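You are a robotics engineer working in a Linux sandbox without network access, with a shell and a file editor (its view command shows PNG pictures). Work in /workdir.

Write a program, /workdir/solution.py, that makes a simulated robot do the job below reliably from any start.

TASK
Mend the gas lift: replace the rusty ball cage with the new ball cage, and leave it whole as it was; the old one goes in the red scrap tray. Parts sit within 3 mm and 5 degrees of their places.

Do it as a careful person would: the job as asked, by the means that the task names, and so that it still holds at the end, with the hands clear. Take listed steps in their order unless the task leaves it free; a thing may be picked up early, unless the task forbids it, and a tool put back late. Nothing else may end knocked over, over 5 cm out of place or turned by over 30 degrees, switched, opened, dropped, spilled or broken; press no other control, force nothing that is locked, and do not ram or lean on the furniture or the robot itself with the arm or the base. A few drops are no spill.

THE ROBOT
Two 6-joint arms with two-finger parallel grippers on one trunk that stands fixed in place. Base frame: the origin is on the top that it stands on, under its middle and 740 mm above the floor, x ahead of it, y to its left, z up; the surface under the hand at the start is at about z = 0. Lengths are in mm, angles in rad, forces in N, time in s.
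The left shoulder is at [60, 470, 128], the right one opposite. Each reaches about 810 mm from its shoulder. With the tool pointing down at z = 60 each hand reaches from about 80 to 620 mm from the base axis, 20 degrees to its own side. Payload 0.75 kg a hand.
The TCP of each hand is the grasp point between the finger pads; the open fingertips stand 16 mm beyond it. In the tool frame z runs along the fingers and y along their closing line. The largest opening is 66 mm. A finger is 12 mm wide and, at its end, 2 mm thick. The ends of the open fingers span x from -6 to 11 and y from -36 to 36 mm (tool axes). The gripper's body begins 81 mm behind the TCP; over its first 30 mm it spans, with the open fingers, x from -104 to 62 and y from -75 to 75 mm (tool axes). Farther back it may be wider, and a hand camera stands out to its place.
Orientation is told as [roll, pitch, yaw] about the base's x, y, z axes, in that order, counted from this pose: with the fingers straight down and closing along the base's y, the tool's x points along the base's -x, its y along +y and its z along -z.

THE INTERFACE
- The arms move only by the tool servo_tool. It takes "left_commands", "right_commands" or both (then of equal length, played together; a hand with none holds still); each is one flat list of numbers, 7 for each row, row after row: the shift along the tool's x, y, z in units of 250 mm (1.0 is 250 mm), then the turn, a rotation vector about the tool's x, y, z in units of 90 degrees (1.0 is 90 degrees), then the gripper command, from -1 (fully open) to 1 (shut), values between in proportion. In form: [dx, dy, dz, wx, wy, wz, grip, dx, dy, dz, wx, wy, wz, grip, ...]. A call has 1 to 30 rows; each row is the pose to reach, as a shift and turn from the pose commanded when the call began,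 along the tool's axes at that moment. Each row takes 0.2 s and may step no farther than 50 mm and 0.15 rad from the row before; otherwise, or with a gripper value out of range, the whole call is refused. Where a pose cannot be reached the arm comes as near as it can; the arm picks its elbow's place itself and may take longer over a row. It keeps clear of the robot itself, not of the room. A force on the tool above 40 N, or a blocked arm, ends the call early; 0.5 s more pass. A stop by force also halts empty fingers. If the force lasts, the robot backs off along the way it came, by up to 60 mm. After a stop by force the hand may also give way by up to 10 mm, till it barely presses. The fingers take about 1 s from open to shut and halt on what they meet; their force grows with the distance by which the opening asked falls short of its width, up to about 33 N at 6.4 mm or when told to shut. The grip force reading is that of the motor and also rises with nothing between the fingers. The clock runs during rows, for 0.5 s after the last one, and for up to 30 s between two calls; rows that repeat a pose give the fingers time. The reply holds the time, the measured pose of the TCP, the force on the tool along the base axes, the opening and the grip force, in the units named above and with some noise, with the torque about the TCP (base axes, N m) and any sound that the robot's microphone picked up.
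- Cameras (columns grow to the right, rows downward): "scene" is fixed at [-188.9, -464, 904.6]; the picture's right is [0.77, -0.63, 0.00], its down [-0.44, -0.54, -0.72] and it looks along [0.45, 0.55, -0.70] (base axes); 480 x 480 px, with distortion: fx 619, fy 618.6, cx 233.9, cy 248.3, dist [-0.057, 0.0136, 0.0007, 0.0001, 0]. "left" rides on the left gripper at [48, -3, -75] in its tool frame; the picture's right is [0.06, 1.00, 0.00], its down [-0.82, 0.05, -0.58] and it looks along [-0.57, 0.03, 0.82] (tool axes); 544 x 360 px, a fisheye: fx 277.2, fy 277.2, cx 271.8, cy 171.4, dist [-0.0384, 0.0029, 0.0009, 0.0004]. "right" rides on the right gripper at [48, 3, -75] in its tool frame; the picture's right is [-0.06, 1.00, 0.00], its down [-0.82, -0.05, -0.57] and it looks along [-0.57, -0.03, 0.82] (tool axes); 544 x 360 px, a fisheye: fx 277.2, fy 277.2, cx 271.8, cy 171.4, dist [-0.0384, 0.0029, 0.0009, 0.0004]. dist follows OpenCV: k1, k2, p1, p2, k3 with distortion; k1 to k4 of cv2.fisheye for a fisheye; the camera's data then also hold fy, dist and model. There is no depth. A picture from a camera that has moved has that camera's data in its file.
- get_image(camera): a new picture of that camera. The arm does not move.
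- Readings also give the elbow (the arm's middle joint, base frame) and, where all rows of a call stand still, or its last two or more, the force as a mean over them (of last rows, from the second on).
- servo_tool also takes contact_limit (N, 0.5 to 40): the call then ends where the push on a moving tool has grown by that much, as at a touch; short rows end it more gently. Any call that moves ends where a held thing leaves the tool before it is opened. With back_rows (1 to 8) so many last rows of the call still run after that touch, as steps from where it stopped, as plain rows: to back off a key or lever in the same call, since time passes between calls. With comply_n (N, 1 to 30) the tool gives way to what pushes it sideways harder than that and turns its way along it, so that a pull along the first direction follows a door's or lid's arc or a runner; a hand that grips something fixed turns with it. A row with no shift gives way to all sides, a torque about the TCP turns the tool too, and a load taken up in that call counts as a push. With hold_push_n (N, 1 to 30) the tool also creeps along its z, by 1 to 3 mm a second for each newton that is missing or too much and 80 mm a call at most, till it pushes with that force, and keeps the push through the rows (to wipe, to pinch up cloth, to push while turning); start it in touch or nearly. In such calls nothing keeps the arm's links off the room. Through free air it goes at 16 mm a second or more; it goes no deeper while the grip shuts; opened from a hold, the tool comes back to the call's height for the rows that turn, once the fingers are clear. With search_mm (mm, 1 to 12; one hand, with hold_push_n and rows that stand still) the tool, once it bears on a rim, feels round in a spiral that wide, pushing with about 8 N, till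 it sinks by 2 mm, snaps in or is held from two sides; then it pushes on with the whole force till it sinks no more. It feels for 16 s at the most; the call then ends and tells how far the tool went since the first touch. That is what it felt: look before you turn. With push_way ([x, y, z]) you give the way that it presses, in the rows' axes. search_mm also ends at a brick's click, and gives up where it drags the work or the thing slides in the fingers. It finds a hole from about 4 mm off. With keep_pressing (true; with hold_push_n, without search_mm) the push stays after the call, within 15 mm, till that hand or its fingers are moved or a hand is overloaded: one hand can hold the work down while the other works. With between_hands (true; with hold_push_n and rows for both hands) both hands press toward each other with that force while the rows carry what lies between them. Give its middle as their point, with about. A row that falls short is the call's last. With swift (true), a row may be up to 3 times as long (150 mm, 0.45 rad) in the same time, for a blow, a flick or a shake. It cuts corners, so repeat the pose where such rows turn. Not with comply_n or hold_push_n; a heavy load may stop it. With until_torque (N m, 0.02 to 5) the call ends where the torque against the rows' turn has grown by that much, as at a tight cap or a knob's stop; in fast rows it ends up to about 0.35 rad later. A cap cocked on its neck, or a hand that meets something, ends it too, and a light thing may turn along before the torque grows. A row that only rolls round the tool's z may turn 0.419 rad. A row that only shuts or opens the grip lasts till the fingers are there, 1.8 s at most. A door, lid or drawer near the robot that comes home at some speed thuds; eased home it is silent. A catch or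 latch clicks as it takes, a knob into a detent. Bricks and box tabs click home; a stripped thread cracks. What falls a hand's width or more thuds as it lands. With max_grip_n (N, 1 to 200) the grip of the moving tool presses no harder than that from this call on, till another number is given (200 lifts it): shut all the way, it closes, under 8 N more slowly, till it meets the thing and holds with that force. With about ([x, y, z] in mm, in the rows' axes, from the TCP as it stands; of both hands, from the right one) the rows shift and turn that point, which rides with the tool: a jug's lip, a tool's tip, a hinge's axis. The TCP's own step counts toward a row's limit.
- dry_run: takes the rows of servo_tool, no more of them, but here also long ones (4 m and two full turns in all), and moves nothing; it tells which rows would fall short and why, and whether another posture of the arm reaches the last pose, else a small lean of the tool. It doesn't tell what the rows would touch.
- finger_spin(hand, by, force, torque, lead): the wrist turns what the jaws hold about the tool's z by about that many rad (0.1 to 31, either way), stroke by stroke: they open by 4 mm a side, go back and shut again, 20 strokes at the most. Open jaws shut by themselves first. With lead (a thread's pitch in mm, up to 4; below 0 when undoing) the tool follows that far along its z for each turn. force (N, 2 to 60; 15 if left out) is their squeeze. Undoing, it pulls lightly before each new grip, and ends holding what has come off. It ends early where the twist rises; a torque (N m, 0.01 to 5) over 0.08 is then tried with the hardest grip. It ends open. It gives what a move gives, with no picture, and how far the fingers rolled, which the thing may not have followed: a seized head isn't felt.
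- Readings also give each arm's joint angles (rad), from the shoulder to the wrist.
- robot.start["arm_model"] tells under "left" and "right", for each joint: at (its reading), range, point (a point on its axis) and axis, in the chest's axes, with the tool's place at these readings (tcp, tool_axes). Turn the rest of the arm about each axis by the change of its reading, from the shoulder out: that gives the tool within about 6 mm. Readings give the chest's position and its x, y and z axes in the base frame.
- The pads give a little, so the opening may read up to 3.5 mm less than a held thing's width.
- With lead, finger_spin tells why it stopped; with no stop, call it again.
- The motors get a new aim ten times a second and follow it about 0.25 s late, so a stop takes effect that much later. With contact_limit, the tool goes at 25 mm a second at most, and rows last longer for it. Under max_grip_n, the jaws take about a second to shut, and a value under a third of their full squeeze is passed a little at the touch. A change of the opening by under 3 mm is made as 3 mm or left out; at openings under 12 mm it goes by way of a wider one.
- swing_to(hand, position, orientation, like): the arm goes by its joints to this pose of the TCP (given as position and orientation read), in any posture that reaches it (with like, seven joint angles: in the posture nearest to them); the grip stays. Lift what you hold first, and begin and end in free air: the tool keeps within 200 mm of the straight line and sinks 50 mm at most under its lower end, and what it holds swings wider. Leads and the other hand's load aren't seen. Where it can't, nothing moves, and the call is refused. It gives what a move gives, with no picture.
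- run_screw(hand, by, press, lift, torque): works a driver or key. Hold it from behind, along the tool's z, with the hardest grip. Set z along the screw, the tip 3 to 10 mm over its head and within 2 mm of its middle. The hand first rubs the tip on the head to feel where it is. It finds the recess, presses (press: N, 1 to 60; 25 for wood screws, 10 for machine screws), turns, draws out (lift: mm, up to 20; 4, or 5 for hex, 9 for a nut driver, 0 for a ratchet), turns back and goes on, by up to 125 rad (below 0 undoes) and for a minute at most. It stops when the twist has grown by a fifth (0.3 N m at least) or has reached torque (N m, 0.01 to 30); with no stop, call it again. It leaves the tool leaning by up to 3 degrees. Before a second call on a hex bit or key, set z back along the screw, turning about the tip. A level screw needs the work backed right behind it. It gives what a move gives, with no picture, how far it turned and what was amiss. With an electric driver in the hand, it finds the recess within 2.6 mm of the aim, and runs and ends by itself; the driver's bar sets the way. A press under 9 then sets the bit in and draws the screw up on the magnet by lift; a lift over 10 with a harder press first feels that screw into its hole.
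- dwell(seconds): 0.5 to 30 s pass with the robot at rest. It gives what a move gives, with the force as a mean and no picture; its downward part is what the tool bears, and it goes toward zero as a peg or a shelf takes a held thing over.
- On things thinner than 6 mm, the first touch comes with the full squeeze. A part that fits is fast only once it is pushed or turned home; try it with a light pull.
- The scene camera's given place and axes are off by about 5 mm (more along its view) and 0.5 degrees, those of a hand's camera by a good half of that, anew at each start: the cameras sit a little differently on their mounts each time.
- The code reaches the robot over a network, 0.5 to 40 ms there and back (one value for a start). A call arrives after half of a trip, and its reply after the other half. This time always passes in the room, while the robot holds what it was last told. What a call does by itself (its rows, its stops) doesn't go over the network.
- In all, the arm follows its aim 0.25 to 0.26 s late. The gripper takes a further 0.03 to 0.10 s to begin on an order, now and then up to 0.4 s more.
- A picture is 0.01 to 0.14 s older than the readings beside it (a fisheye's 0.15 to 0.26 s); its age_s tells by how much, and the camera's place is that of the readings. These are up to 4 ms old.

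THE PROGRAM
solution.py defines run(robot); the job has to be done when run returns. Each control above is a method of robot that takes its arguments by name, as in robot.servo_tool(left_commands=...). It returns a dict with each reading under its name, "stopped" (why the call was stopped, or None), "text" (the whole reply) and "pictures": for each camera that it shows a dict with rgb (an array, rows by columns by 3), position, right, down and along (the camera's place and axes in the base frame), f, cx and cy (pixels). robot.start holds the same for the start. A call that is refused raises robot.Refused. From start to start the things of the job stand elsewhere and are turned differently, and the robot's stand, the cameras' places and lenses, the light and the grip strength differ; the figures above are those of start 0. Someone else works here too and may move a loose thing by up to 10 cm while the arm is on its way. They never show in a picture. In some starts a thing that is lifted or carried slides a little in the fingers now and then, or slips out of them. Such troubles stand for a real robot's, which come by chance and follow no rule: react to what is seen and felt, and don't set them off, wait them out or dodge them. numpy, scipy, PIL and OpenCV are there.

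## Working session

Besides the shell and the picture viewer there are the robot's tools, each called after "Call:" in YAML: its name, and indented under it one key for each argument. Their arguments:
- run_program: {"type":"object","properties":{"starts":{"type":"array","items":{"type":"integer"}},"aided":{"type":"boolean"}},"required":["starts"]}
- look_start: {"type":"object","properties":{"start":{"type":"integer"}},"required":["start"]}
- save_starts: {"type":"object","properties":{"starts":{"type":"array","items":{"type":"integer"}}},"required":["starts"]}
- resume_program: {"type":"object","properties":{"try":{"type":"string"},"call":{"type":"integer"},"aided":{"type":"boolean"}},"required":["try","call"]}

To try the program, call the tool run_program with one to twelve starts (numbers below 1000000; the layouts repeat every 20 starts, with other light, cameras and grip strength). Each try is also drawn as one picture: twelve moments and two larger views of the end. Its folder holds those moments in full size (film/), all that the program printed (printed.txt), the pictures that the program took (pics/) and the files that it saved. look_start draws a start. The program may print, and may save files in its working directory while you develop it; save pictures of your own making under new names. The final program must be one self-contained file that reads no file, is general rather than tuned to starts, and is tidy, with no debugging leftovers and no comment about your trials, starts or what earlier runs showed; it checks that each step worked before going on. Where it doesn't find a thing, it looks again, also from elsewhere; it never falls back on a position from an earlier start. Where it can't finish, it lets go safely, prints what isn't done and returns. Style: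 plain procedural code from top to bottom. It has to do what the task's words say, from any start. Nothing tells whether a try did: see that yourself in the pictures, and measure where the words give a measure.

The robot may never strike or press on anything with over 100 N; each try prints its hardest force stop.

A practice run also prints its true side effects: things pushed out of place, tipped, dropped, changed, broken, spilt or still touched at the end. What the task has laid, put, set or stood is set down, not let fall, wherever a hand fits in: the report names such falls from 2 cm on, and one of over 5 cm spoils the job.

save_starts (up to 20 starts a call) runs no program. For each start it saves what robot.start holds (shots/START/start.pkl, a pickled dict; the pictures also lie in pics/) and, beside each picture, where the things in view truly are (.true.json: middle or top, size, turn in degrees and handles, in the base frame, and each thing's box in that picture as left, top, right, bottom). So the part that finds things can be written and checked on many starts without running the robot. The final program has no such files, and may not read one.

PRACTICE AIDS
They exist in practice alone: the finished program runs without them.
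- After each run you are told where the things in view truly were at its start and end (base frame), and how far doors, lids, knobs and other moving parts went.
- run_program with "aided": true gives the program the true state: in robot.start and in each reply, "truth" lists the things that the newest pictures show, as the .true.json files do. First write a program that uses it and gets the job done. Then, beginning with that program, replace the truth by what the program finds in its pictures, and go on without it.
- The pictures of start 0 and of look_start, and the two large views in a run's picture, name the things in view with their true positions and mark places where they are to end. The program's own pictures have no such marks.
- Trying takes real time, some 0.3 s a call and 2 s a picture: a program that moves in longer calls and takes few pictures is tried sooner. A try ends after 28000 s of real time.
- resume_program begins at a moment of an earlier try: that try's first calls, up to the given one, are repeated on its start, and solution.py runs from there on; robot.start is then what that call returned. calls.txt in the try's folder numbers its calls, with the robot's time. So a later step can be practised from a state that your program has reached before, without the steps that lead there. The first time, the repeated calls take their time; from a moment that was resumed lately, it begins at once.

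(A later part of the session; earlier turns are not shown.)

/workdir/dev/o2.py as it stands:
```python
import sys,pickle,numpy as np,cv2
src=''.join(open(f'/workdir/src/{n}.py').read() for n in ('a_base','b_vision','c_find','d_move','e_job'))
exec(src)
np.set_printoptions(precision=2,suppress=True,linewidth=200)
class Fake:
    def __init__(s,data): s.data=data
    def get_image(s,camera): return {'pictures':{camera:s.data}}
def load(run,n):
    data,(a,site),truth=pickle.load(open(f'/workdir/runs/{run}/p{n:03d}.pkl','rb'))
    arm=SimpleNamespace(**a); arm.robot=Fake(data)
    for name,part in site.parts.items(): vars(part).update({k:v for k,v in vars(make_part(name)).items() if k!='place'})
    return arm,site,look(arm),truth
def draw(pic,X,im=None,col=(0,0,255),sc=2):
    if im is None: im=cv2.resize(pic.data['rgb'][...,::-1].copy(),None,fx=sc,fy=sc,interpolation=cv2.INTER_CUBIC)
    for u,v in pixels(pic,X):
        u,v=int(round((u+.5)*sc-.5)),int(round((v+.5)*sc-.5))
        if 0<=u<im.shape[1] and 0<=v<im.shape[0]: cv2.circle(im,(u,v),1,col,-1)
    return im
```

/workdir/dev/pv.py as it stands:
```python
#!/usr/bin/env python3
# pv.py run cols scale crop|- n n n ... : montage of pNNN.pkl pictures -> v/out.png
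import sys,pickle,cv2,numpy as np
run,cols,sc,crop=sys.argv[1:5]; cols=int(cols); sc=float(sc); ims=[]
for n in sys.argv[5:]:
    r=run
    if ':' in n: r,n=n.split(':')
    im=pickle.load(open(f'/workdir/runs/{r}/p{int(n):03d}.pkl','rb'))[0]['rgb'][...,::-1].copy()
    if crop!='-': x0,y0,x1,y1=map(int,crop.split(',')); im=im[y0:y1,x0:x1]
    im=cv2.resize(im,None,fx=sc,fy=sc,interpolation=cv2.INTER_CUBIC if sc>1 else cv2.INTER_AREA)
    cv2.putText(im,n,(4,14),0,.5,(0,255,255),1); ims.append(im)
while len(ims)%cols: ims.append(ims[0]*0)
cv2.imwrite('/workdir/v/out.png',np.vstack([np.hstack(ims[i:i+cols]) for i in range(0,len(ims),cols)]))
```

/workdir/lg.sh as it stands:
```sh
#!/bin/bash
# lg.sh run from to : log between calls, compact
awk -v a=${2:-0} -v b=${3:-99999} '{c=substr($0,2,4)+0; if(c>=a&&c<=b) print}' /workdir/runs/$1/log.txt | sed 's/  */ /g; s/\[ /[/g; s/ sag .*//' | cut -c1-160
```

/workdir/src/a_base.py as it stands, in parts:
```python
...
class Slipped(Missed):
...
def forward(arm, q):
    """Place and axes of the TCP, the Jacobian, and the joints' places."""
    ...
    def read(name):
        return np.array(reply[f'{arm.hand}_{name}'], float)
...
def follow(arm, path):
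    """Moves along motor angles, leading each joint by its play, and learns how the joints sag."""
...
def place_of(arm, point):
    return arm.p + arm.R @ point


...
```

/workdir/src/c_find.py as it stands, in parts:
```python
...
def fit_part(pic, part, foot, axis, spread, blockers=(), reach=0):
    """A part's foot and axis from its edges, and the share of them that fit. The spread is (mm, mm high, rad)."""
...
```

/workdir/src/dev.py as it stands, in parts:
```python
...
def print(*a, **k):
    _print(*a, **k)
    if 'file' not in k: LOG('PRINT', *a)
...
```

```bash
cd /workdir; grep -n "TEXT\|STOPPED" runs/025_start5/log.txt runs/024_start1/log.txt; ./lg.sh 025_start5 0 999 | grep -v "nudge\|share_of" | cut -c1-130 | head -40; ./lg.sh 023_start5 141 155 | cut -c1-130;  ./lg.sh 023_start1 95 109 | cut -c1-130; python3 dev/pv.py 025_start5 2 1.3 - $(ls runs/025_start5/p0*.pkl | sed 's/.*p0*\([0-9]*\).pkl/\1/' | tail -2)
```

```text
[156 185.8] grip 64 -> 63.6 tip [473.2 -396.9 186.7] F [-2.9 0.0 -2.9]
[157 188.4] travel True [452.1 -400.5 229.5] miss [0.7 1.6 1.0] [0.2 -0.1 0.4]
[158 188.4] look p016 tip [452.8 -398.9 230.5] w 63.6
[158 188.4] fit_part column 0.85 [473.4 -398.5 -0.8] d [0.4 -2.1 -0.8] tilt [-0.1 0.7]
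[159 191.1] travel True [473.4 -398.5 189.5] miss [1.0 -1.7 -1.3] [0.0 -0.3 -0.5]
[160 191.1] look p017 tip [476.9 -399.7 183.9] w 63.6
[160 191.1] fit_part column 0.74 [476.7 -396.7 -0.9] d [4.0 -1.1 -0.9] tilt [-0.9 0.1]
[161 193.7] slide [476.7 -396.7 115.0] miss [-0.1 1.4 0.6] F [1.1 1.0 -0.1]
[162 193.7] look p018 tip [479.0 -394.9 111.3] w 63.6
[162 193.7] fit_part column 0.75 [474.5 -396.4 1.8] d [-2.2 0.3 1.8] tilt [0.1 0.4]
[162 193.7] descend [476.5 -395.3 115.6] to [474.5 -396.4 106.8] () F [1.1 1.0 -0.1]
[167 197.6] descended False miss [-0.2 -0.6 -1.2]
[168 199.2] grip 0 -> 49.6 tip [476.9 -396.5 101.2] F [3.1 1.2 2.3]
[169 201.0] slide [476.9 -396.5 136.2] miss [-2.9 -0.6 -5.0] F [-4.6 -1.2 -7.7]
[170 203.5] slide [456.7 -466.1 50.0] miss [-1.7 -0.0 -1.6] F [-4.4 1.2 -6.5]
[171 203.5] look p019 tip [459.7 -466.6 147.8] w 49.6
[171 203.5] PRINT [('fibre washer', [473.0, -400.0, 11.0], 90), ('outer column', [455.0, -475.0, 127.0], 1), ('column end cap', [3
[172 203.5] PRINT [('fibre washer', [473.0, -400.0, 11.0], 90), ('outer column', [455.0, -475.0, 127.0], 1), ('column end cap', [3
[173 205.6] slide [456.7 -466.1 12.0] miss [1.1 1.1 0.1] F [0.1 0.8 -4.9]
[173 205.6] descend [457.8 -465.1 12.1] to [456.7 -466.1 -12.0] () F [0.1 0.8 -4.9]
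[180 210.8] descended True miss [2.9 0.6 13.9]
[181 211.5] ease tip [458.4 -464.8 101.5] F [-1.3 0.9 -3.6]
[182 212.7] grip 64 -> 63.6 tip [458.7 -464.8 101.9] F [-1.2 1.2 -2.8]
[183 215.2] slide [458.7 -464.8 181.9] miss [-0.6 0.4 4.2] F [-2.6 0.1 -3.3]
[184 219.2] travel True [356.7 -366.1 200.0] miss [2.3 1.8 1.5] [0.0 -0.6 0.0]
[184 219.2] PRINT True
[185 219.2] look p020 tip [359.0 -364.4 201.5] w 63.6
[185 219.2] PRINT [('fibre washer', [473.0, -400.0, 11.0], 90), ('outer column', [455.0, -474.0, 80.0], 0), ('column end cap', [30
[141 167.3] slide [248.8 -115.7 263.5] miss [-1.3 -0.8 -3.8] F [-2.0 -4.7 -11.9]
[142 172.3] travel True [473.5 -397.0 110.0] miss [-0.6 0.5 2.4] [0.6 -0.1 -0.4]
[143 172.3] look p015 tip [476.0 -397.0 213.3] w 49.6
[143 172.3] fit_part column 0.82 [474.4 -396.4 113.5] d [1.5 0.0 1.1] tilt [0.4 -0.3]
[143 172.3] load column [53.9 -0.1 101.5] [-29.0 0.2]
[144 174.3] slide [473.5 -397.0 12.0] miss [0.7 1.9 0.9] F [3.9 0.4 -2.2]
[144 174.3] descend [474.3 -395.1 12.9] to [473.5 -397.0 -12.0] () F [3.9 0.4 -2.2]
[145 175.1] nudge [-0.5 -1.3 -2.3] -> [474.2 -397.4 12.4] F [2.7 1.8 -0.7] w 49.6
[146 175.8] nudge [-0.5 0.3 -2.3] -> [474.7 -397.5 9.3] F [4.0 0.3 -0.9] w 49.6
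[147 176.6] nudge [-0.8 0.3 -2.3] -> [472.5 -396.6 6.6] F [5.1 0.8 -0.8] w 49.6
[148 177.3] nudge [0.7 -0.2 -2.3] -> [474.0 -397.1 5.8] F [4.4 1.5 -1.0] w 49.6
[149 178.1] nudge [-0.4 0.1 -2.3] -> [473.8 -397.3 2.7] F [5.7 -0.2 1.2] w 49.6
[150 178.8] nudge [-0.2 0.3 -2.3] -> [475.9 -396.6 2.4] F [8.4 1.5 4.4] w 49.6
[151 179.6] nudge [-1.7 -0.3 -2.1] -> [476.6 -396.3 2.3] F [8.1 0.8 5.9] w 49.6
[152 180.3] nudge [-2.2 -0.4 -2.1] -> [476.7 -396.1 2.2] F [9.8 1.2 6.5] w 49.6
[152 180.3] descended True miss [3.2 0.8 14.2]
[153 181.1] ease tip [472.9 -397.2 102.0] F [0.4 -0.4 -1.7]
[154 182.2] grip 64 -> 63.6 tip [473.0 -397.2 102.3] F [-2.0 -0.4 -2.7]
[155 184.8] slide [473.0 -397.2 181.8] miss [0.1 0.4 4.7] F [-4.2 -1.0 -3.4]
[155 184.8] ===== fibre washer park real 324
[95 120.5] slide [357.7 -162.7 263.5] miss [-1.1 -0.4 -1.8] F [0.2 -0.5 -3.4]
[96 124.9] travel True [473.5 -397.0 110.0] miss [-0.1 -0.1 -2.4] [0.3 0.0 -0.1]
[97 124.9] look p013 tip [474.8 -397.8 207.2] w 48.1
[97 124.9] fit_part column 0.87 [477.2 -396.4 108.9] d [3.8 0.6 1.4] tilt [-1.6 -0.9]
[97 124.9] load column [49.4 0.4 102.4] [-27.1 -0.3]
[98 126.8] slide [473.5 -397.0 12.0] miss [0.3 -0.1 -0.5] F [3.9 -0.7 -0.8]
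[98 126.8] descend [473.8 -397.1 11.5] to [473.5 -397.0 -12.0] () F [3.9 -0.7 -0.8]
[99 127.6] nudge [-0.2 0.1 -2.1] -> [472.9 -397.2 10.6] F [5.0 0.1 -1.8] w 48.1
[100 128.3] nudge [0.4 0.2 -2.1] -> [474.1 -395.6 7.7] F [6.0 0.5 -0.8] w 48.1
[101 129.0] nudge [-0.4 -1.0 -2.1] -> [473.4 -396.9 6.3] F [5.1 2.3 -1.6] w 48.1
[102 129.7] nudge [0.1 -0.0 -2.1] -> [474.0 -397.1 3.4] F [5.2 1.3 -0.6] w 48.1
[103 130.5] nudge [-0.3 0.1 -2.1] -> [472.9 -396.6 0.8] F [6.4 0.1 0.1] w 48.1
[104 131.2] nudge [0.4 -0.3 -2.1] -> [475.9 -395.8 0.4] F [7.9 2.2 2.5] w 48.1
[105 132.1] nudge [-1.6 -0.8 -2.2] -> [475.7 -395.7 0.7] F [7.1 2.4 2.0] w 48.1
[106 132.8] nudge [-1.5 -0.9 -2.2] -> [475.4 -396.0 0.7] F [5.1 1.7 2.2] w 48.1
[106 132.8] descended True miss [1.9 1.0 12.7]
[107 133.6] ease tip [472.3 -397.8 99.0] F [-0.4 0.1 -3.9]
[108 133.6] TEXT ['heard: thud']
[108 134.7] grip 64 -> 64.2 tip [472.4 -397.7 99.2] F [-0.5 1.3 -1.3]
[109 137.4] slide [472.4 -397.7 178.7] miss [-0.5 1.1 6.8] F [-3.9 -0.9 -2.6]
[109 137.4] ===== fibre washer park real 172
```

View /workdir/v/out.png

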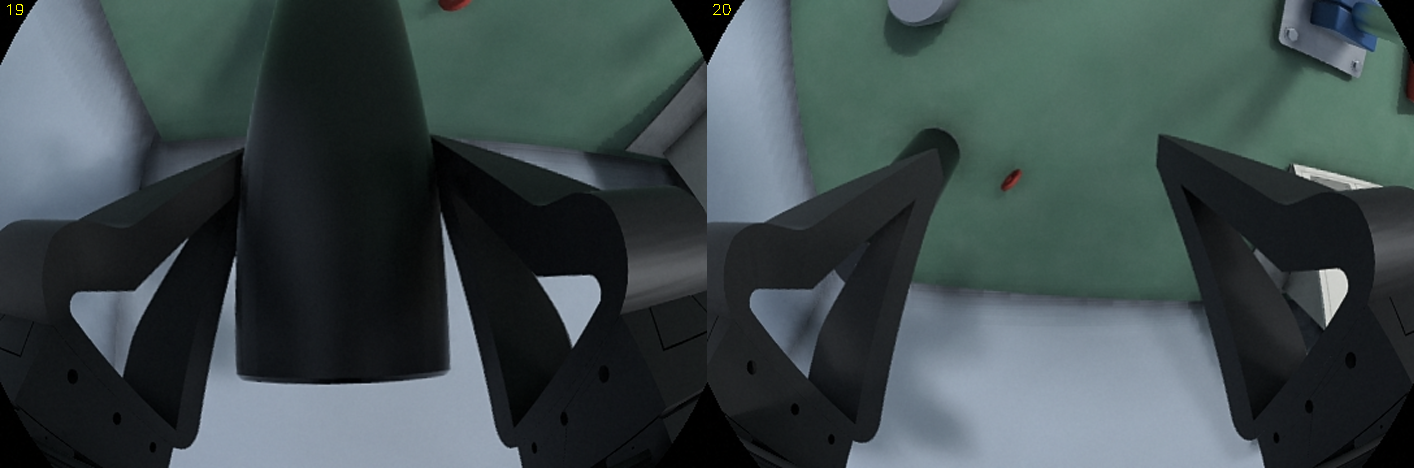

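```bash
cd /workdir && cat > /tmp/f.py <<'E'
import numpy as np,glob
np.set_printoptions(precision=1,suppress=True,linewidth=200)
for r in ('023_start1','023_start2','023_start5','023_start9'):
    rows=[eval(l) for l in open(f'/workdir/runs/{r}/follow.txt')]
    print(r,len(rows))
    A=[]
    for call,ok,n,held,(q0,sag,way,goal,q1,play) in rows:
        if not ok: continue
        q0,sag,way,goal,q1,play=map(np.array,(q0,sag,way,goal,q1,play))
        aim=goal+sag+play*way
        A.append((np.r_[(aim-q1)*1000],way,(goal-q0)*1000,n,call,goal))
    for j in range(6):
        lag=np.array([a[0][j] for a in A]); way=np.array([a[1][j] for a in A]); mv=np.array([a[2][j] for a in A])
        s=''
        for name,m in (('+big',(way==1)&(abs(mv)>100)),('+small',(way==1)&(abs(mv)<=100)),('-big',(way==-1)&(abs(mv)>100)),('-small',(way==-1)&(abs(mv)<=100))):
            s+=f' {name} n={m.sum():2d} {lag[m].mean() if m.any() else 0:6.1f}±{lag[m].std() if m.any() else 0:4.1f} |'
        print(' j',j,s)
E
python3 /tmp/f.py; ./lg.sh 023_start2 50 80 | grep -v "share_of" | cut -c1-130 | head -60
```

```text
023_start1 47
 j 0  +big n= 3   -6.7± 1.6 | +small n= 4    1.1± 3.4 | -big n= 1   -6.7± 0.0 | -small n= 8   -5.5± 1.7 |
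 j 1  +big n=11    8.4± 5.0 | +small n=15    0.8± 7.4 | -big n= 6  -18.0± 6.0 | -small n=15  -31.4± 8.6 |
 j 2  +big n=24    3.4± 3.9 | +small n= 1    8.9± 0.0 | -big n=10   -7.0± 6.9 | -small n=12   -5.3± 4.6 |
 j 3  +big n= 0    0.0± 0.0 | +small n=13   12.9± 1.9 | -big n= 0    0.0± 0.0 | -small n= 5    2.2± 3.9 |
 j 4  +big n= 8    0.8± 4.3 | +small n=14   -2.6± 3.9 | -big n=22   -2.5± 2.2 | -small n= 3   -3.0± 2.4 |
 j 5  +big n= 0    0.0± 0.0 | +small n=12    1.1± 4.1 | -big n= 0    0.0± 0.0 | -small n=11   -6.5± 3.4 |
023_start2 67
 j 0  +big n= 2   -2.8± 5.3 | +small n= 6   -0.5± 3.7 | -big n= 0    0.0± 0.0 | -small n=10   -7.1± 1.8 |
 j 1  +big n=12   11.7± 5.6 | +small n=11    0.9± 9.4 | -big n=29  -20.0± 7.5 | -small n=14  -28.5± 8.5 |
 j 2  +big n=48    2.3± 6.8 | +small n= 3   -2.1± 1.8 | -big n=10   -7.1± 7.0 | -small n= 5   -6.8± 3.1 |
 j 3  +big n= 0    0.0± 0.0 | +small n= 8   14.5± 1.7 | -big n= 0    0.0± 0.0 | -small n= 7    5.6± 4.4 |
 j 4  +big n=12    0.1± 3.7 | +small n= 3   -1.1± 0.4 | -big n=33   -4.7± 4.2 | -small n=18   -3.9± 3.8 |
 j 5  +big n= 0    0.0± 0.0 | +small n= 9   -1.1± 5.0 | -big n= 0    0.0± 0.0 | -small n= 6   -8.3± 5.1 |
023_start5 66
 j 0  +big n= 3    0.1± 6.0 | +small n=11    0.2± 4.1 | -big n= 0    0.0± 0.0 | -small n=10   -7.2± 1.5 |
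 j 1  +big n=11   10.8± 6.2 | +small n=19    6.3± 8.6 | -big n=14  -12.7± 8.4 | -small n=20  -28.0± 8.5 |
 j 2  +big n=31    3.5± 5.5 | +small n= 7    3.4± 3.4 | -big n=11  -10.2± 4.5 | -small n=15   -8.7± 5.6 |
 j 3  +big n= 0    0.0± 0.0 | +small n=13   15.4± 1.2 | -big n= 0    0.0± 0.0 | -small n=12   -0.3± 3.7 |
 j 4  +big n= 9   -0.6± 3.6 | +small n=15    2.4± 5.2 | -big n=23   -3.1± 5.6 | -small n=17   -0.5± 4.7 |
 j 5  +big n= 0    0.0± 0.0 | +small n=15    1.1± 3.3 | -big n= 0    0.0± 0.0 | -small n=14   -5.8± 3.5 |
023_start9 32
 j 0  +big n= 2   -2.2± 0.2 | +small n= 2    0.5± 2.5 | -big n= 0    0.0± 0.0 | -small n=12   -6.8± 2.1 |
 j 1  +big n= 5    9.3± 2.5 | +small n=12   -0.2± 2.5 | -big n= 4  -20.5± 5.3 | -small n=11  -33.5± 9.0 |
 j 2  +big n= 9    5.5± 3.3 | +small n= 8    3.8± 3.8 | -big n= 8   -5.1± 3.6 | -small n= 7   -8.1± 1.3 |
 j 3  +big n= 0    0.0± 0.0 | +small n=10   13.3± 1.8 | -big n= 0    0.0± 0.0 | -small n= 4    5.1± 7.4 |
 j 4  +big n= 3    3.7± 2.2 | +small n=11   -1.2± 3.1 | -big n= 8   -0.6± 2.2 | -small n=10   -1.6± 3.1 |
 j 5  +big n= 0    0.0± 0.0 | +small n= 1   -0.5± 0.0 | -big n= 0    0.0± 0.0 | -small n=14   -6.9± 2.5 |
[50 63.9] grip 41.4 -> 41.4 tip [302.6 -393.8 37.1] F [-2.1 1.1 -3.8]
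[51 69.1] travel True [290.0 -85.8 263.5] miss [-0.5 -1.2 -1.4] [-0.2 -0.3 0.0]
[52 69.1] look p007 tip [289.6 -87.0 262.1] w 41.4
[52 69.1] fit_lift 0.77 moves tip by [-0.0 0.2 1.1] off [0.6 -0.4 -0.0 -1.3 -1.0 2.9] [290.0 -85.8]
[52 69.1] fit_part brass washer 0.50 [290.3 -86.3 233.0] d [0.3 -0.4 0.0] tilt [-0.0 -0.0]
[53 70.7] slide [290.3 -86.3 243.0] miss [0.2 1.8 -7.0] F [5.2 11.6 11.6]
[53 70.7] descend [290.5 -84.5 236.0] to [290.3 -86.3 225.0] () F [5.2 11.6 11.6]
[54 71.4] nudge [-0.1 -1.3 -2.2] -> [290.5 -84.5 236.0] F [6.4 11.6 11.6] w 41.4
[55 72.2] nudge [-0.1 -1.3 -2.4] -> [290.4 -84.7 235.9] F [6.0 13.4 13.3] w 41.5
[56 73.0] nudge [-0.1 -1.1 -2.4] -> [290.4 -84.9 235.9] F [6.6 14.9 14.1] w 41.5
[56 73.0] descended True miss [0.1 1.4 10.9]
[57 73.7] ease tip [290.3 -84.9 236.0] F [-1.2 -1.3 0.4]
[58 74.8] grip 0 -> 24.9 tip [290.0 -84.7 236.1] F [-2.0 -4.0 0.0]
[59 75.9] grip 41.4 -> 40.9 tip [290.3 -84.9 236.2] F [-1.7 -1.0 -1.5]
[60 77.5] slide [290.3 -84.9 260.0] miss [-0.2 -1.3 3.1] F [-5.5 -10.7 -8.1]
[60 77.5] PRINT brass washer: the fingers shut to 24.9 mm, not on it; trying again
[61 78.4] grip 41.4 -> 40.9 tip [290.1 -86.1 263.2] F [-4.9 -8.6 -7.3]
[62 79.7] travel True [290.0 -85.8 263.5] miss [0.6 1.3 -4.1] [-0.3 0.1 0.1]
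[63 79.7] look p008 tip [290.6 -84.5 259.4] w 40.9
[63 79.7] fit_lift 0.76 moves tip by [-0.3 -0.0 0.1] off [0.7 -0.4 -0.0 -1.4 -0.9 3.0] [290.0 -85.8]
[63 79.7] fit_part brass washer 0.82 [290.3 -85.9 233.0] d [0.2 -0.1 -0.0] tilt [0.0 -0.0]
[64 81.3] slide [290.3 -85.9 243.0] miss [0.7 3.7 -6.8] F [6.0 11.9 11.2]
[64 81.3] descend [291.0 -82.3 236.2] to [290.3 -85.9 225.0] () F [6.0 11.9 11.2]
[65 82.0] nudge [-0.5 -2.6 -2.2] -> [290.5 -83.3 236.3] F [2.8 5.3 5.4] w 41.1
[66 82.8] nudge [-0.2 -1.9 -2.4] -> [289.7 -85.1 236.1] F [5.3 11.9 11.3] w 41.1
[67 83.5] nudge [0.4 -0.6 -2.4] -> [289.6 -85.2 235.9] F [6.8 15.2 16.3] w 41.1
[67 83.5] descended True miss [-0.7 0.7 11.0]
[68 84.2] ease tip [289.5 -85.1 235.9] F [-2.4 -0.7 1.1]
[69 85.3] grip 0 -> 26.1 tip [289.3 -85.1 236.1] F [-0.8 -2.4 -0.3]
[70 87.0] slide [289.3 -85.1 263.5] miss [0.1 0.8 -3.5] F [2.4 2.9 1.8]
[71 91.4] travel True [272.0 -337.6 110.0] miss [-0.9 1.4 0.4] [0.3 -0.2 -0.3]
[72 91.4] look p009 tip [271.1 -336.2 110.9] w 25.9
[72 91.4] fit_part brass washer 0.76 [270.2 -336.8 110.5] d [-0.9 -0.6 0.2] tilt [-2.6 -1.0]
[72 91.4] load brass washer [3.5 -0.0 16.3] [2.4 0.6]
[73 93.3] slide [272.0 -337.6 12.0] miss [1.2 -1.0 2.1] F [3.4 1.3 2.4]
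[73 93.3] descend [273.2 -338.6 14.1] to [272.0 -337.6 -12.0] () F [3.4 1.3 2.4]
[74 94.1] nudge [-0.9 0.7 -2.2] -> [272.7 -337.4 12.7] F [3.0 1.0 3.1] w 25.9
[75 94.8] nudge [-0.5 -0.1 -2.2] -> [272.3 -338.0 10.2] F [2.3 0.6 3.1] w 25.9
[76 95.5] nudge [-0.2 0.3 -2.2] -> [272.6 -337.8 8.3] F [2.7 0.9 3.7] w 25.9
[77 96.2] nudge [-0.4 0.1 -2.2] -> [271.7 -338.5 5.9] F [2.6 1.8 2.0] w 25.9
[78 96.9] nudge [0.2 0.6 -2.2] -> [271.0 -338.2 3.0] F [4.0 1.3 2.5] w 25.9
[79 97.7] nudge [0.7 0.4 -2.1] -> [271.5 -337.9 2.1] F [2.4 -0.3 12.6] w 25.7
[79 97.7] descended True miss [-0.5 -0.3 14.1]
[80 98.4] ease tip [272.4 -337.2 2.5] F [-0.9 1.8 8.0]
```

```bash
cd /workdir && for r in 023_start5 023_start2 023_start9; do echo $r; ./lg.sh $r 30 160 | grep "fit_lift\|grip 0\|=====" | cut -c1-100; done
```

```text
023_start5
[32 37.3] ===== clip park real 46
[35 44.3] fit_lift 0.70 moves tip by [-0.0 0.4 -0.8] off [-0.8 -0.1 0.2 4.5 -0.5 -1.6] [249.8 -115.2
[42 51.1] grip 0 -> 19.9 tip [249.4 -115.3 238.9] F [3.3 3.9 5.6]
[56 68.5] ===== brass washer park real 74
[59 75.0] fit_lift 0.73 moves tip by [-0.1 -0.7 -0.3] off [-0.8 -0.2 0.3 4.4 -0.4 -1.8] [249.8 -115.
[65 81.0] grip 0 -> 24.9 tip [249.0 -115.7 232.9] F [1.8 3.0 1.2]
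[70 86.0] fit_lift 0.74 moves tip by [-0.5 0.2 -0.0] off [-0.7 -0.2 0.3 4.4 -0.4 -1.9] [249.7 -115.1
[78 93.5] grip 0 -> 24.9 tip [248.8 -116.6 233.3] F [-2.8 -5.3 -0.5]
[83 98.9] fit_lift 0.76 moves tip by [0.2 0.0 0.4] off [-0.8 -0.2 0.3 4.4 -0.4 -1.9] [249.7 -115.1]
[89 105.0] grip 0 -> 24.9 tip [249.6 -114.2 233.4] F [0.7 0.3 0.0]
[94 110.0] fit_lift 0.67 moves tip by [0.1 0.2 -0.9] off [-0.8 -0.2 0.4 4.5 -0.6 -1.9] [249.7 -115.1
[102 117.5] grip 0 -> 24.9 tip [249.2 -114.4 232.4] F [1.9 4.0 3.2]
[107 122.5] fit_lift 0.68 moves tip by [-0.1 -0.2 -0.0] off [-0.7 -0.2 0.5 4.4 -0.5 -1.9] [249.7 -11
[115 130.1] grip 0 -> 25.8 tip [249.4 -114.1 232.3] F [1.0 3.0 4.0]
[129 147.1] ===== column park real 265
[132 153.0] fit_lift 0.74 moves tip by [0.2 -0.1 1.5] off [-0.7 -0.2 0.2 4.4 -0.4 -1.9] [249.8 -115.
[140 163.0] grip 0 -> 49.6 tip [250.1 -113.3 175.0] F [2.2 2.9 0.8]
[155 184.8] ===== fibre washer park real 324
[158 190.9] fit_lift 0.65 moves tip by [0.3 0.2 -0.1] off [-0.8 -0.2 0.1 4.4 -0.3 -1.8] [249.8 -115.
023_start2
[31 41.1] fit_lift 0.66 moves tip by [-0.4 0.2 -0.4] off [0.6 -0.3 0.1 -1.3 -0.9 2.9] [290.0 -85.8]
[35 45.5] grip 0 -> 20.2 tip [289.9 -85.9 238.9] F [4.5 4.0 5.6]
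[49 62.8] ===== brass washer park real 83
[52 69.1] fit_lift 0.77 moves tip by [-0.0 0.2 1.1] off [0.6 -0.4 -0.0 -1.3 -1.0 2.9] [290.0 -85.8]
[58 74.8] grip 0 -> 24.9 tip [290.0 -84.7 236.1] F [-2.0 -4.0 0.0]
[63 79.7] fit_lift 0.76 moves tip by [-0.3 -0.0 0.1] off [0.7 -0.4 -0.0 -1.4 -0.9 3.0] [290.0 -85.8]
[69 85.3] grip 0 -> 26.1 tip [289.3 -85.1 236.1] F [-0.8 -2.4 -0.3]
[82 101.8] ===== column park real 182
[85 108.5] fit_lift 0.68 moves tip by [0.2 -0.5 0.8] off [0.6 -0.5 -0.1 -1.3 -0.8 2.9] [290.0 -85.8]
[95 119.1] grip 0 -> 49.6 tip [292.2 -84.3 175.0] F [3.1 1.0 6.0]
[108 139.3] ===== fibre washer park real 232
[111 145.2] fit_lift 0.69 moves tip by [1.0 0.5 -2.6] off [0.5 -0.2 0.1 -1.3 -1.0 2.9] [290.0 -85.8]
[114 149.0] grip 0 -> 22.8 tip [290.3 -85.9 227.5] F [3.0 7.0 3.2]
[129 167.1] ===== race park real 270
[132 172.6] fit_lift 0.74 moves tip by [-0.7 -0.3 1.0] off [0.5 -0.4 0.1 -1.3 -0.9 2.9] [290.0 -85.8
[134 175.6] grip 0 -> 23.4 tip [291.6 -83.7 221.3] F [3.6 7.8 2.6]
[148 193.4] ===== rusty cage scrap real 308
[151 198.9] fit_lift 0.68 moves tip by [0.3 0.3 -1.3] off [0.5 -0.3 0.2 -1.3 -1.0 2.9] [290.0 -85.8]
[155 203.4] grip 0 -> 22.0 tip [289.8 -85.9 217.8] F [4.1 6.9 3.8]
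023_start9
[31 43.8] grip 0 -> 19.6 tip [214.1 -85.5 239.2] F [5.6 7.9 5.2]
[45 60.9] ===== brass washer park real 74
[48 67.0] fit_lift 0.74 moves tip by [-0.9 0.4 -0.9] off [1.0 -0.8 0.7 0.6 -1.3 -0.1] [212.4 -85.4]
[55 73.5] grip 0 -> 25.1 tip [212.3 -85.9 234.1] F [-2.9 -7.6 0.7]
[60 78.4] fit_lift 0.78 moves tip by [-0.3 0.2 -1.1] off [1.1 -0.8 1.0 0.5 -1.5 0.0] [212.4 -85.3]
[66 84.6] grip 0 -> 24.9 tip [212.2 -84.5 232.7] F [0.2 -0.3 -0.3]
[71 89.5] fit_lift 0.74 moves tip by [-0.2 0.0 0.4] off [1.0 -0.9 1.0 0.7 -1.6 0.1] [212.4 -85.3]
[81 98.0] grip 0 -> 25.1 tip [211.6 -85.1 232.8] F [-2.4 -5.6 0.0]
[86 102.9] fit_lift 0.77 moves tip by [0.4 -0.5 0.4] off [1.0 -0.9 1.1 0.6 -1.6 0.1] [212.4 -85.3]
[94 110.1] grip 0 -> 25.1 tip [212.3 -85.8 233.2] F [0.3 0.2 0.8]
[99 115.0] fit_lift 0.78 moves tip by [0.7 -0.2 -0.4] off [1.0 -1.0 1.2 0.4 -1.7 -0.0] [212.4 -85.3]
[107 122.3] grip 0 -> 24.9 tip [212.2 -87.0 233.0] F [1.1 2.8 1.2]
[112 127.2] fit_lift 0.76 moves tip by [-0.8 0.6 0.4] off [1.0 -1.0 1.1 0.7 -1.7 -0.1] [212.4 -85.3]
[120 134.4] grip 0 -> 25.1 tip [211.8 -85.5 233.3] F [0.3 1.9 0.5]
```

```bash
cd /workdir; cat > /tmp/f.py <<'E'
exec(open('/workdir/dev/o2.py').read())
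np.set_printoptions(precision=1,suppress=True,linewidth=200)
arm=load('023_start1',5)[0]
D={}
for r in ('023_start1','023_start2','023_start5','023_start9'):
    rows=[eval(l) for l in open(f'/workdir/runs/{r}/follow.txt')]
    A=[]
    for call,ok,n,held,(q0,sag,way,goal,q1,play) in rows:
        if not ok: continue
        q0,sag,way,goal,q1,play=map(np.array,(q0,sag,way,goal,q1,play))
        p,R,J,pts=forward(arm,q1)
        A.append(dict(lag=(goal+sag+play*way-q1)*1000,way=way,mv=(goal-q0)*1000,n=n,call=call,q=q1,p=p,J=J,held=held,sag=sag*1000,pts=pts))
    D[r]=A
for a in D['023_start2'][:48]:
    print(a['call'],'n',a['n'],'r %.0f z %.0f'%(np.linalg.norm((a['p']-arm.points[0])[:2]),a['p'][2]),a['held'][:4].ljust(4),'way',a['way'][1:3],'mv',a['mv'][1:3],'lag',a['lag'][1:3],'sag',a['sag'][1:3],'q',a['q'][1:3])
pickle.dump(D,open('/tmp/lag.pkl','wb'))
E
python3 /tmp/f.py
```

```text
1 n 4 r 242 z 256      way [-1.  1.] mv [-44.  276.2] lag [-17.5   6.8] sag [0. 0.] q [-0.4  1.9]
3 n 11 r 334 z 314      way [ 1. -1.] mv [ 331.5 -530.8] lag [ 6.9 -6.2] sag [-0.3 -0.7] q [-0.   1.3]
6 n 5 r 444 z 290      way [-1.  1.] mv [ 438.8 -520.7] lag [ -3.  -19.3] sag [-6.2  0.8] q [0.4 0.8]
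8 n 3 r 452 z 254      way [-1.  1.] mv [-23.1 137. ] lag [-33.6   5.1] sag [  5.9 -16.1] q [0.4 1. ]
15 n 4 r 449 z 283 cap  way [ 1. -1.] mv [  22.1 -171. ] lag [  4.  -18.5] sag [ 0.3 -8.2] q [0.4 0.8]
16 n 20 r 251 z 141 cap  way [1. 1.] mv [-712.7 1390.6] lag [15.2  6.4] sag [-7.7 -9.6] q [-0.3  2.2]
18 n 4 r 251 z 39 cap  way [1. 1.] mv [191.3 206.7] lag [10.2  8.4] sag [-4.2 -4.8] q [-0.1  2.4]
28 n 5 r 249 z 76      way [-1. -1.] mv [-119.4  -80.6] lag [-17.8  -8.7] sag [-5.7 -1.7] q [-0.2  2.4]
30 n 22 r 447 z 277      way [-1.  1.] mv [  621.5 -1487.9] lag [-14.   -2.7] sag [-2.8 -1.1] q [0.4 0.9]
32 n 2 r 449 z 258      way [-1.  1.] mv [-12.7  66.6] lag [-28.6   0.4] sag [ 0.7 -6.9] q [0.4 1. ]
36 n 3 r 452 z 267 clip way [ 1. -1.] mv [   9.6 -104.8] lag [-18.3  -5.2] sag [-2.4 -7.3] q [0.4 0.9]
37 n 18 r 249 z 133 clip way [1. 1.] mv [-698.  1358.4] lag [17.3  9.2] sag [-22.2  -1.2] q [-0.3  2.2]
39 n 4 r 250 z 29 clip way [1. 1.] mv [222.4 187. ] lag [15.3  2.5] sag [-8.7  0.2] q [-0.1  2.4]
49 n 3 r 253 z 52      way [-1. -1.] mv [-92.8 -49.1] lag [-23.3  -1.8] sag [-4.5 -3.2] q [-0.2  2.4]
51 n 20 r 447 z 276      way [-1.  1.] mv [  567.4 -1535.7] lag [-14.9  -6.5] sag [-5.6  2.4] q [0.4 0.9]
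53 n 2 r 449 z 249      way [-1.  1.] mv [-18.8  99.2] lag [-31.2  -3.3] sag [-1.  -7.7] q [0.4 1. ]
60 n 2 r 448 z 276      way [ 1. -1.] mv [  29.6 -128.5] lag [ 15.  -10.6] sag [-4.3 -9.9] q [0.4 0.9]
62 n 1 r 449 z 272      way [-1.  1.] mv [-5.8  8.1] lag [-25.1  -3.5] sag [-2.9 -5.5] q [0.4 0.9]
64 n 2 r 452 z 249      way [-1.  1.] mv [-31.9 107.1] lag [-44.9  14.3] sag [-4.2 -7. ] q [0.4 1. ]
70 n 3 r 449 z 273 bras way [ 1. -1.] mv [  18.9 -126.5] lag [-2.  -5.5] sag [-10.1   1. ] q [0.4 0.9]
71 n 16 r 249 z 125 bras way [1. 1.] mv [-673.9 1350.5] lag [5.9 7.4] sag [-15.4   1.9] q [-0.3  2.2]
73 n 4 r 250 z 29 bras way [1. 1.] mv [206. 181.] lag [14.3  6.4] sag [-12.8   0.4] q [-0.1  2.4]
82 n 3 r 249 z 48      way [-1. -1.] mv [-80.9 -42.2] lag [-16.8  -9.2] sag [-6.7 -0.8] q [-0.2  2.4]
84 n 19 r 449 z 274      way [-1.  1.] mv [  562.5 -1546. ] lag [-19.   -3.8] sag [-2.6 -1.1] q [0.4 0.9]
86 n 6 r 445 z 268      way [-1.  1.] mv [-420.9  655.5] lag [-35.2   2.9] sag [-2.3 -7.5] q [-0.   1.5]
87 n 7 r 441 z 194      way [1. 1.] mv [ -0.  257.1] lag [8.1 3.3] sag [-11.8  -6.1] q [-0.   1.8]
96 n 16 r 447 z 371 colu way [ 1. -1.] mv [  85.5 -755.7] lag [ -1.3 -11. ] sag [-11.1  -5.2] q [0.1 1.1]
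97 n 20 r 417 z 220 colu way [1. 1.] mv [-187.4  737. ] lag [1.9 2.2] sag [-15.4  -3.9] q [-0.1  1.8]
99 n 4 r 415 z 118 colu way [1. 1.] mv [ 88.4 250.9] lag [-5.4  6. ] sag [-15.2  -5. ] q [-0.   2.1]
108 n 7 r 412 z 198      way [-1. -1.] mv [ -95.  -178.3] lag [-21.9 -11.2] sag [-19.5  -3.2] q [-0.1  1.9]
110 n 17 r 449 z 276      way [-1.  1.] mv [  528.8 -1055.5] lag [-26.7   5.2] sag [-10.7  -3.2] q [0.4 0.9]
112 n 3 r 449 z 245      way [-1.  1.] mv [-35.6 139.2] lag [-36.5  -5.5] sag [-10.1  -3. ] q [0.4 1. ]
115 n 4 r 448 z 283 fibr way [ 1. -1.] mv [  27.8 -173.2] lag [-5.1  5.8] sag [-15.7  -9.3] q [0.4 0.8]
116 n 14 r 249 z 128 fibr way [1. 1.] mv [-673.7 1374.7] lag [6.4 8.4] sag [-19.6   4.6] q [-0.3  2.2]
118 n 4 r 247 z 31 fibr way [1. 1.] mv [207.5 184. ] lag [22.7 -0.3] sag [-14.2   2.1] q [-0.1  2.4]
129 n 3 r 250 z 45      way [-1. -1.] mv [-79.  -39.7] lag [-20.4  -9.7] sag [-2.3 -4.1] q [-0.2  2.4]
131 n 17 r 447 z 278      way [-1.  1.] mv [  566.  -1568.6] lag [-12.1  -7.3] sag [-2.9 -2.7] q [0.4 0.9]
133 n 3 r 451 z 235      way [-1.  1.] mv [-25.1 150.9] lag [-36.5  -6.2] sag [  1.8 -10.2] q [0.4 1. ]
135 n 4 r 452 z 276 race way [ 1. -1.] mv [  26.1 -183.9] lag [-2.2  3.4] sag [ -3.5 -12.6] q [0.4 0.8]
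136 n 14 r 248 z 123 race way [1. 1.] mv [-689.2 1387.7] lag [9.9 1.3] sag [-12.9   1.8] q [-0.3  2.2]
138 n 4 r 251 z 27 race way [1. 1.] mv [211.5 168.5] lag [14.  -1.2] sag [-9.4 -3.3] q [-0.1  2.4]
148 n 3 r 253 z 48      way [-1. -1.] mv [-81.7 -42. ] lag [-22.4  -4.6] sag [-5.6 -6.8] q [-0.2  2.4]
150 n 17 r 448 z 278      way [-1.  1.] mv [  557.7 -1541.3] lag [-18.6   4.3] sag [-5.5 -0.7] q [0.4 0.9]
152 n 3 r 450 z 234      way [-1.  1.] mv [-40.3 183.1] lag [-40.2   5.8] sag [-3.2 -2.5] q [0.4 1.1]
156 n 4 r 447 z 279 rust way [ 1. -1.] mv [  24.6 -202.1] lag [  0.3 -12.2] sag [-15.2  -2.3] q [0.4 0.9]
157 n 6 r 329 z 286 rust way [-1.  1.] mv [-452.1  593.4] lag [-26.7  -0.9] sag [-16.1  -3.4] q [-0.1  1.5]
159 n 7 r 398 z 291 rust way [-1.  1.] mv [ 256.8 -319.8] lag [-14.6  -0.5] sag [-12.3  -6.7] q [0.2 1.1]
161 n 7 r 439 z 283 rust way [-1.  1.] mv [ 185.4 -252.7] lag [-19.6  -8. ] sag [-3.4 -7.8] q [0.4 0.9]
```

```bash
cd /workdir && cat > /tmp/f2.py <<'E'
import pickle,numpy as np
np.set_printoptions(precision=1,suppress=True,linewidth=200)
D=pickle.load(open('/tmp/lag.pkl','rb'))
for j in range(6):
  allX,ally=[],[]
  for r,A in D.items():
    B=[a for a in A if abs(a['way'][j])==1 and np.sign(a['mv'][j])==a['way'][j] and abs(a['mv'][j])>(8 if j else 3) and (a['n']<8 or j==0 or abs(a['mv'][j])<1e9 and a['n']<8)]
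    if len(B)<6: continue
    y=np.array([a['lag'][j] for a in B]); w=np.array([a['way'][j] for a in B])
    lever=np.array([-a['J'][2,j] for a in B])/100
    lv=lever-{1:3.5,2:3.}.get(j,0)
    X=np.c_[np.ones(len(B)),w,lv,lv*w] if j in(1,2) else np.c_[np.ones(len(B)),w]
    c=np.linalg.lstsq(X,y,rcond=None)[0]
    print(j,r,len(B),c,'res %.1f'%(y-X@c).std(),'lever',lever.min().round(1),lever.max().round(1))
    allX.append(X);ally.append(y)
  X=np.vstack(allX);y=np.concatenate(ally);c=np.linalg.lstsq(X,y,rcond=None)[0];print(j,'ALL',c,'res %.1f'%(y-X@c).std())
E
python3 /tmp/f2.py
```

```text
0 023_start1 11 [-3.7  1.5] res 4.0 lever -0.0 -0.0
0 023_start2 15 [-3.9  2.8] res 3.4 lever -0.0 -0.0
0 023_start5 14 [-3.9  3.9] res 4.2 lever -0.0 -0.0
0 023_start9 8 [-3.7  3.2] res 2.1 lever -0.0 -0.0
0 ALL [-3.8  2.9] res 3.8
1 023_start1 33 [-9.5 17.  -7.7  2.6] res 4.3 lever 2.4 4.4
1 023_start2 30 [-10.4  16.9  -8.1  -0.4] res 5.9 lever 2.2 4.5
1 023_start5 37 [-7.8 17.3 -5.5  2.4] res 7.7 lever 2.4 4.2
1 023_start9 20 [-13.5  17.8  -7.8   3.1] res 3.0 lever 2.4 4.2
1 ALL [-9.7 17.4 -7.5  1.4] res 6.3
2 023_start1 37 [-0.7  5.  -1.4 -1.6] res 4.9 lever 2.2 4.0
2 023_start2 32 [-2.4  5.  -1.2  1.4] res 5.7 lever 2.2 4.0
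2 023_start5 42 [-3.   6.4 -1.8 -1.2] res 5.2 lever 2.2 4.0
2 023_start9 24 [-0.7  5.1 -0.6 -2.3] res 3.4 lever 2.2 3.0
2 ALL [-1.9  5.5 -1.7 -0.1] res 5.2Traceback (most recent call last):
  File "/tmp/f2.py", line 16, in <module>
    X=np.vstack(allX);y=np.concatenate(ally);c=np.linalg.lstsq(X,y,rcond=None)[0];print(j,'ALL',c,'res %.1f'%(y-X@c).std())
    return _nx.concatenate(arrs, 0, dtype=dtype, casting=casting)
           ~~~~~~~~~~~~~~~^^^^^^^^^^^^^^^^^^^^^^^^^^^^^^^^^^^^^^^
ValueError: need at least one array to concatenate
```

```bash
cd /workdir; python3 dev/pv.py 023_start2 3 0.8 - 17 18 19 20 21 22
```

```text
(no output)
```

View /workdir/v/out.png

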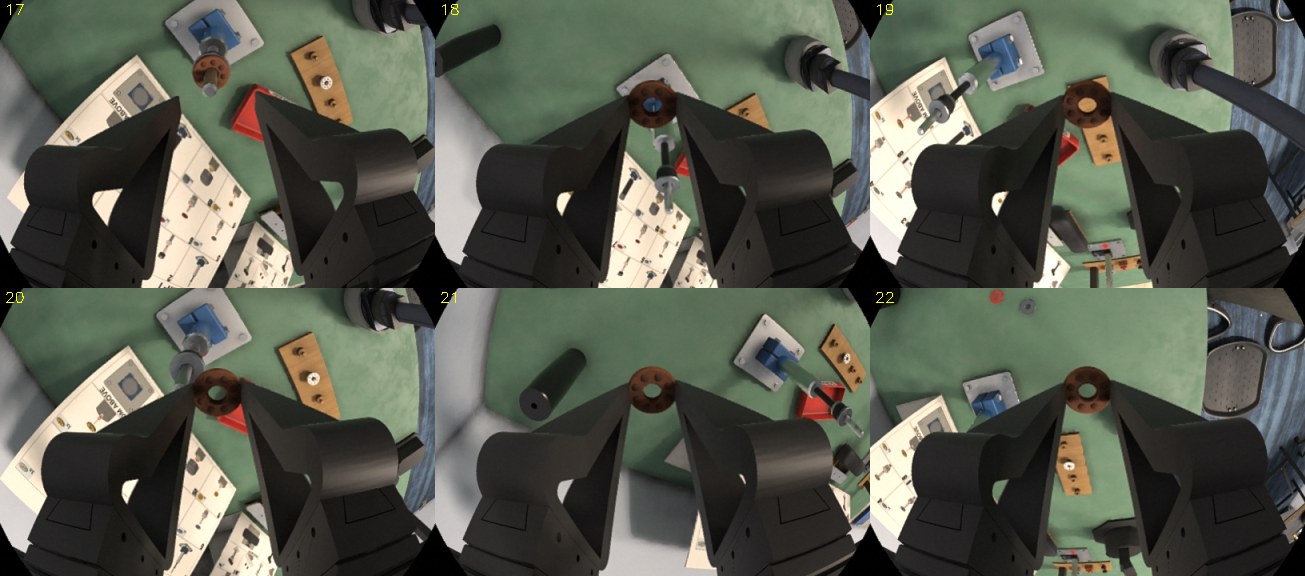

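```bash
cd /workdir
cat > /tmp/x.py <<'E'
exec(open('/workdir/dev/o2.py').read())
for n in range(18,38):
    arm,site,pic,t=load('023_start2',n)
    p=arm.held
    foot,axis,share=fit_part(pic,p,place_of(arm,p.foot),arm.R@p.axis,(2,2,.1),reach=6)
    print(n,round(share,2),arm.R.T@(foot-arm.p),np.degrees(arm.R.T@axis)[:2],arm.width,arm.reply['right_gripper_force'])
E
python3 /tmp/x.py; python3 - <<'E'
import json
t=json.load(open('/workdir/shots/0/pics/000_scene.true.json')) if __import__('os').path.exists('/workdir/shots/0/pics/000_scene.true.json') else None
import glob;print(glob.glob('/workdir/shots/0/**',recursive=True)[:12])
if t: print([x for x in (t if isinstance(t,list) else t.get('things',t)) if 'cap' in str(x)])
E
```

```text
18 0.7 [ 2.56 -0.03 16.48] [-0.91 -0.42] 21.4 30.5
19 0.69 [ 2.17 -0.04 17.08] [0.47 0.79] 21.4 31.8
20 0.74 [ 2.02 -0.11 17.29] [ 3.98 -1.46] 21.4 30.9
21 0.77 [ 2.71 -0.09 18.77] [-0.59 -1.71] 21.3 31.2
22 0.84 [ 3.1   0.06 17.72] [-1.79 -0.74] 21.3 31.2
23 0.81 [ 2.27  0.   19.43] [4.85 2.29] 21.3 31.4
24 0.76 [ 2.9  -0.08 17.93] [ 0.44 -2.94] 21.3 31.1
25 0.78 [ 3.01 -0.12 18.1 ] [-1.81 -1.29] 21.3 30.7
26 0.66 [ 2.48 -0.09 19.07] [1.83 1.69] 21.3 31.3
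27 0.72 [ 2.92 -0.08 18.43] [-2.31  0.25] 21.3 30.9
28 0.7 [ 2.59 -0.15 18.89] [ 1.02 -0.03] 21.3 31.3
29 0.78 [ 2.66 -0.07 18.88] [-0.01 -2.25] 21.3 31.1
30 0.84 [ 3.13  0.11 17.72] [-1.97 -0.75] 21.3 30.4
31 0.82 [ 2.33 -0.03 19.35] [4.57 2.42] 21.3 30.9
32 0.77 [ 2.88 -0.08 18.1 ] [ 0.24 -2.71] 21.3 31.0
33 0.76 [ 3.09 -0.13 18.03] [-1.85 -1.2 ] 21.3 30.4
34 0.67 [ 2.45 -0.11 19.15] [2.01 2.9 ] 21.3 30.4
35 0.74 [ 2.99 -0.06 18.28] [-2.34  0.29] 21.3 31.1
36 0.75 [ 2.48 -0.15 19.05] [ 2.59 -1.6 ] 21.3 31.1
37 0.73 [ 2.73 -0.08 18.78] [ 0.02 -1.97] 21.3 30.7
['/workdir/shots/0/', '/workdir/shots/0/start.pkl', '/workdir/shots/0/pics', '/workdir/shots/0/pics/000_scene.png', '/workdir/shots/0/pics/000_left.json', '/workdir/shots/0/pics/000_left.png', '/workdir/shots/0/pics/000_scene.json', '/workdir/shots/0/pics/000_scene.true.json', '/workdir/shots/0/pics/000_right.true.json', '/workdir/shots/0/pics/000_right.png', '/workdir/shots/0/pics/000_left.true.json', '/workdir/shots/0/pics/000_right.json']
[{'name': 'column end cap', 'centre': [287.0, -157.0, 243.0], 'size': [54.0, 54.0, 35.0], 'yaw': -90.0, 'tilt': 0, 'foot_top_z': [225.0, 260.0], 'box': [337, 301, 379, 346]}]
```

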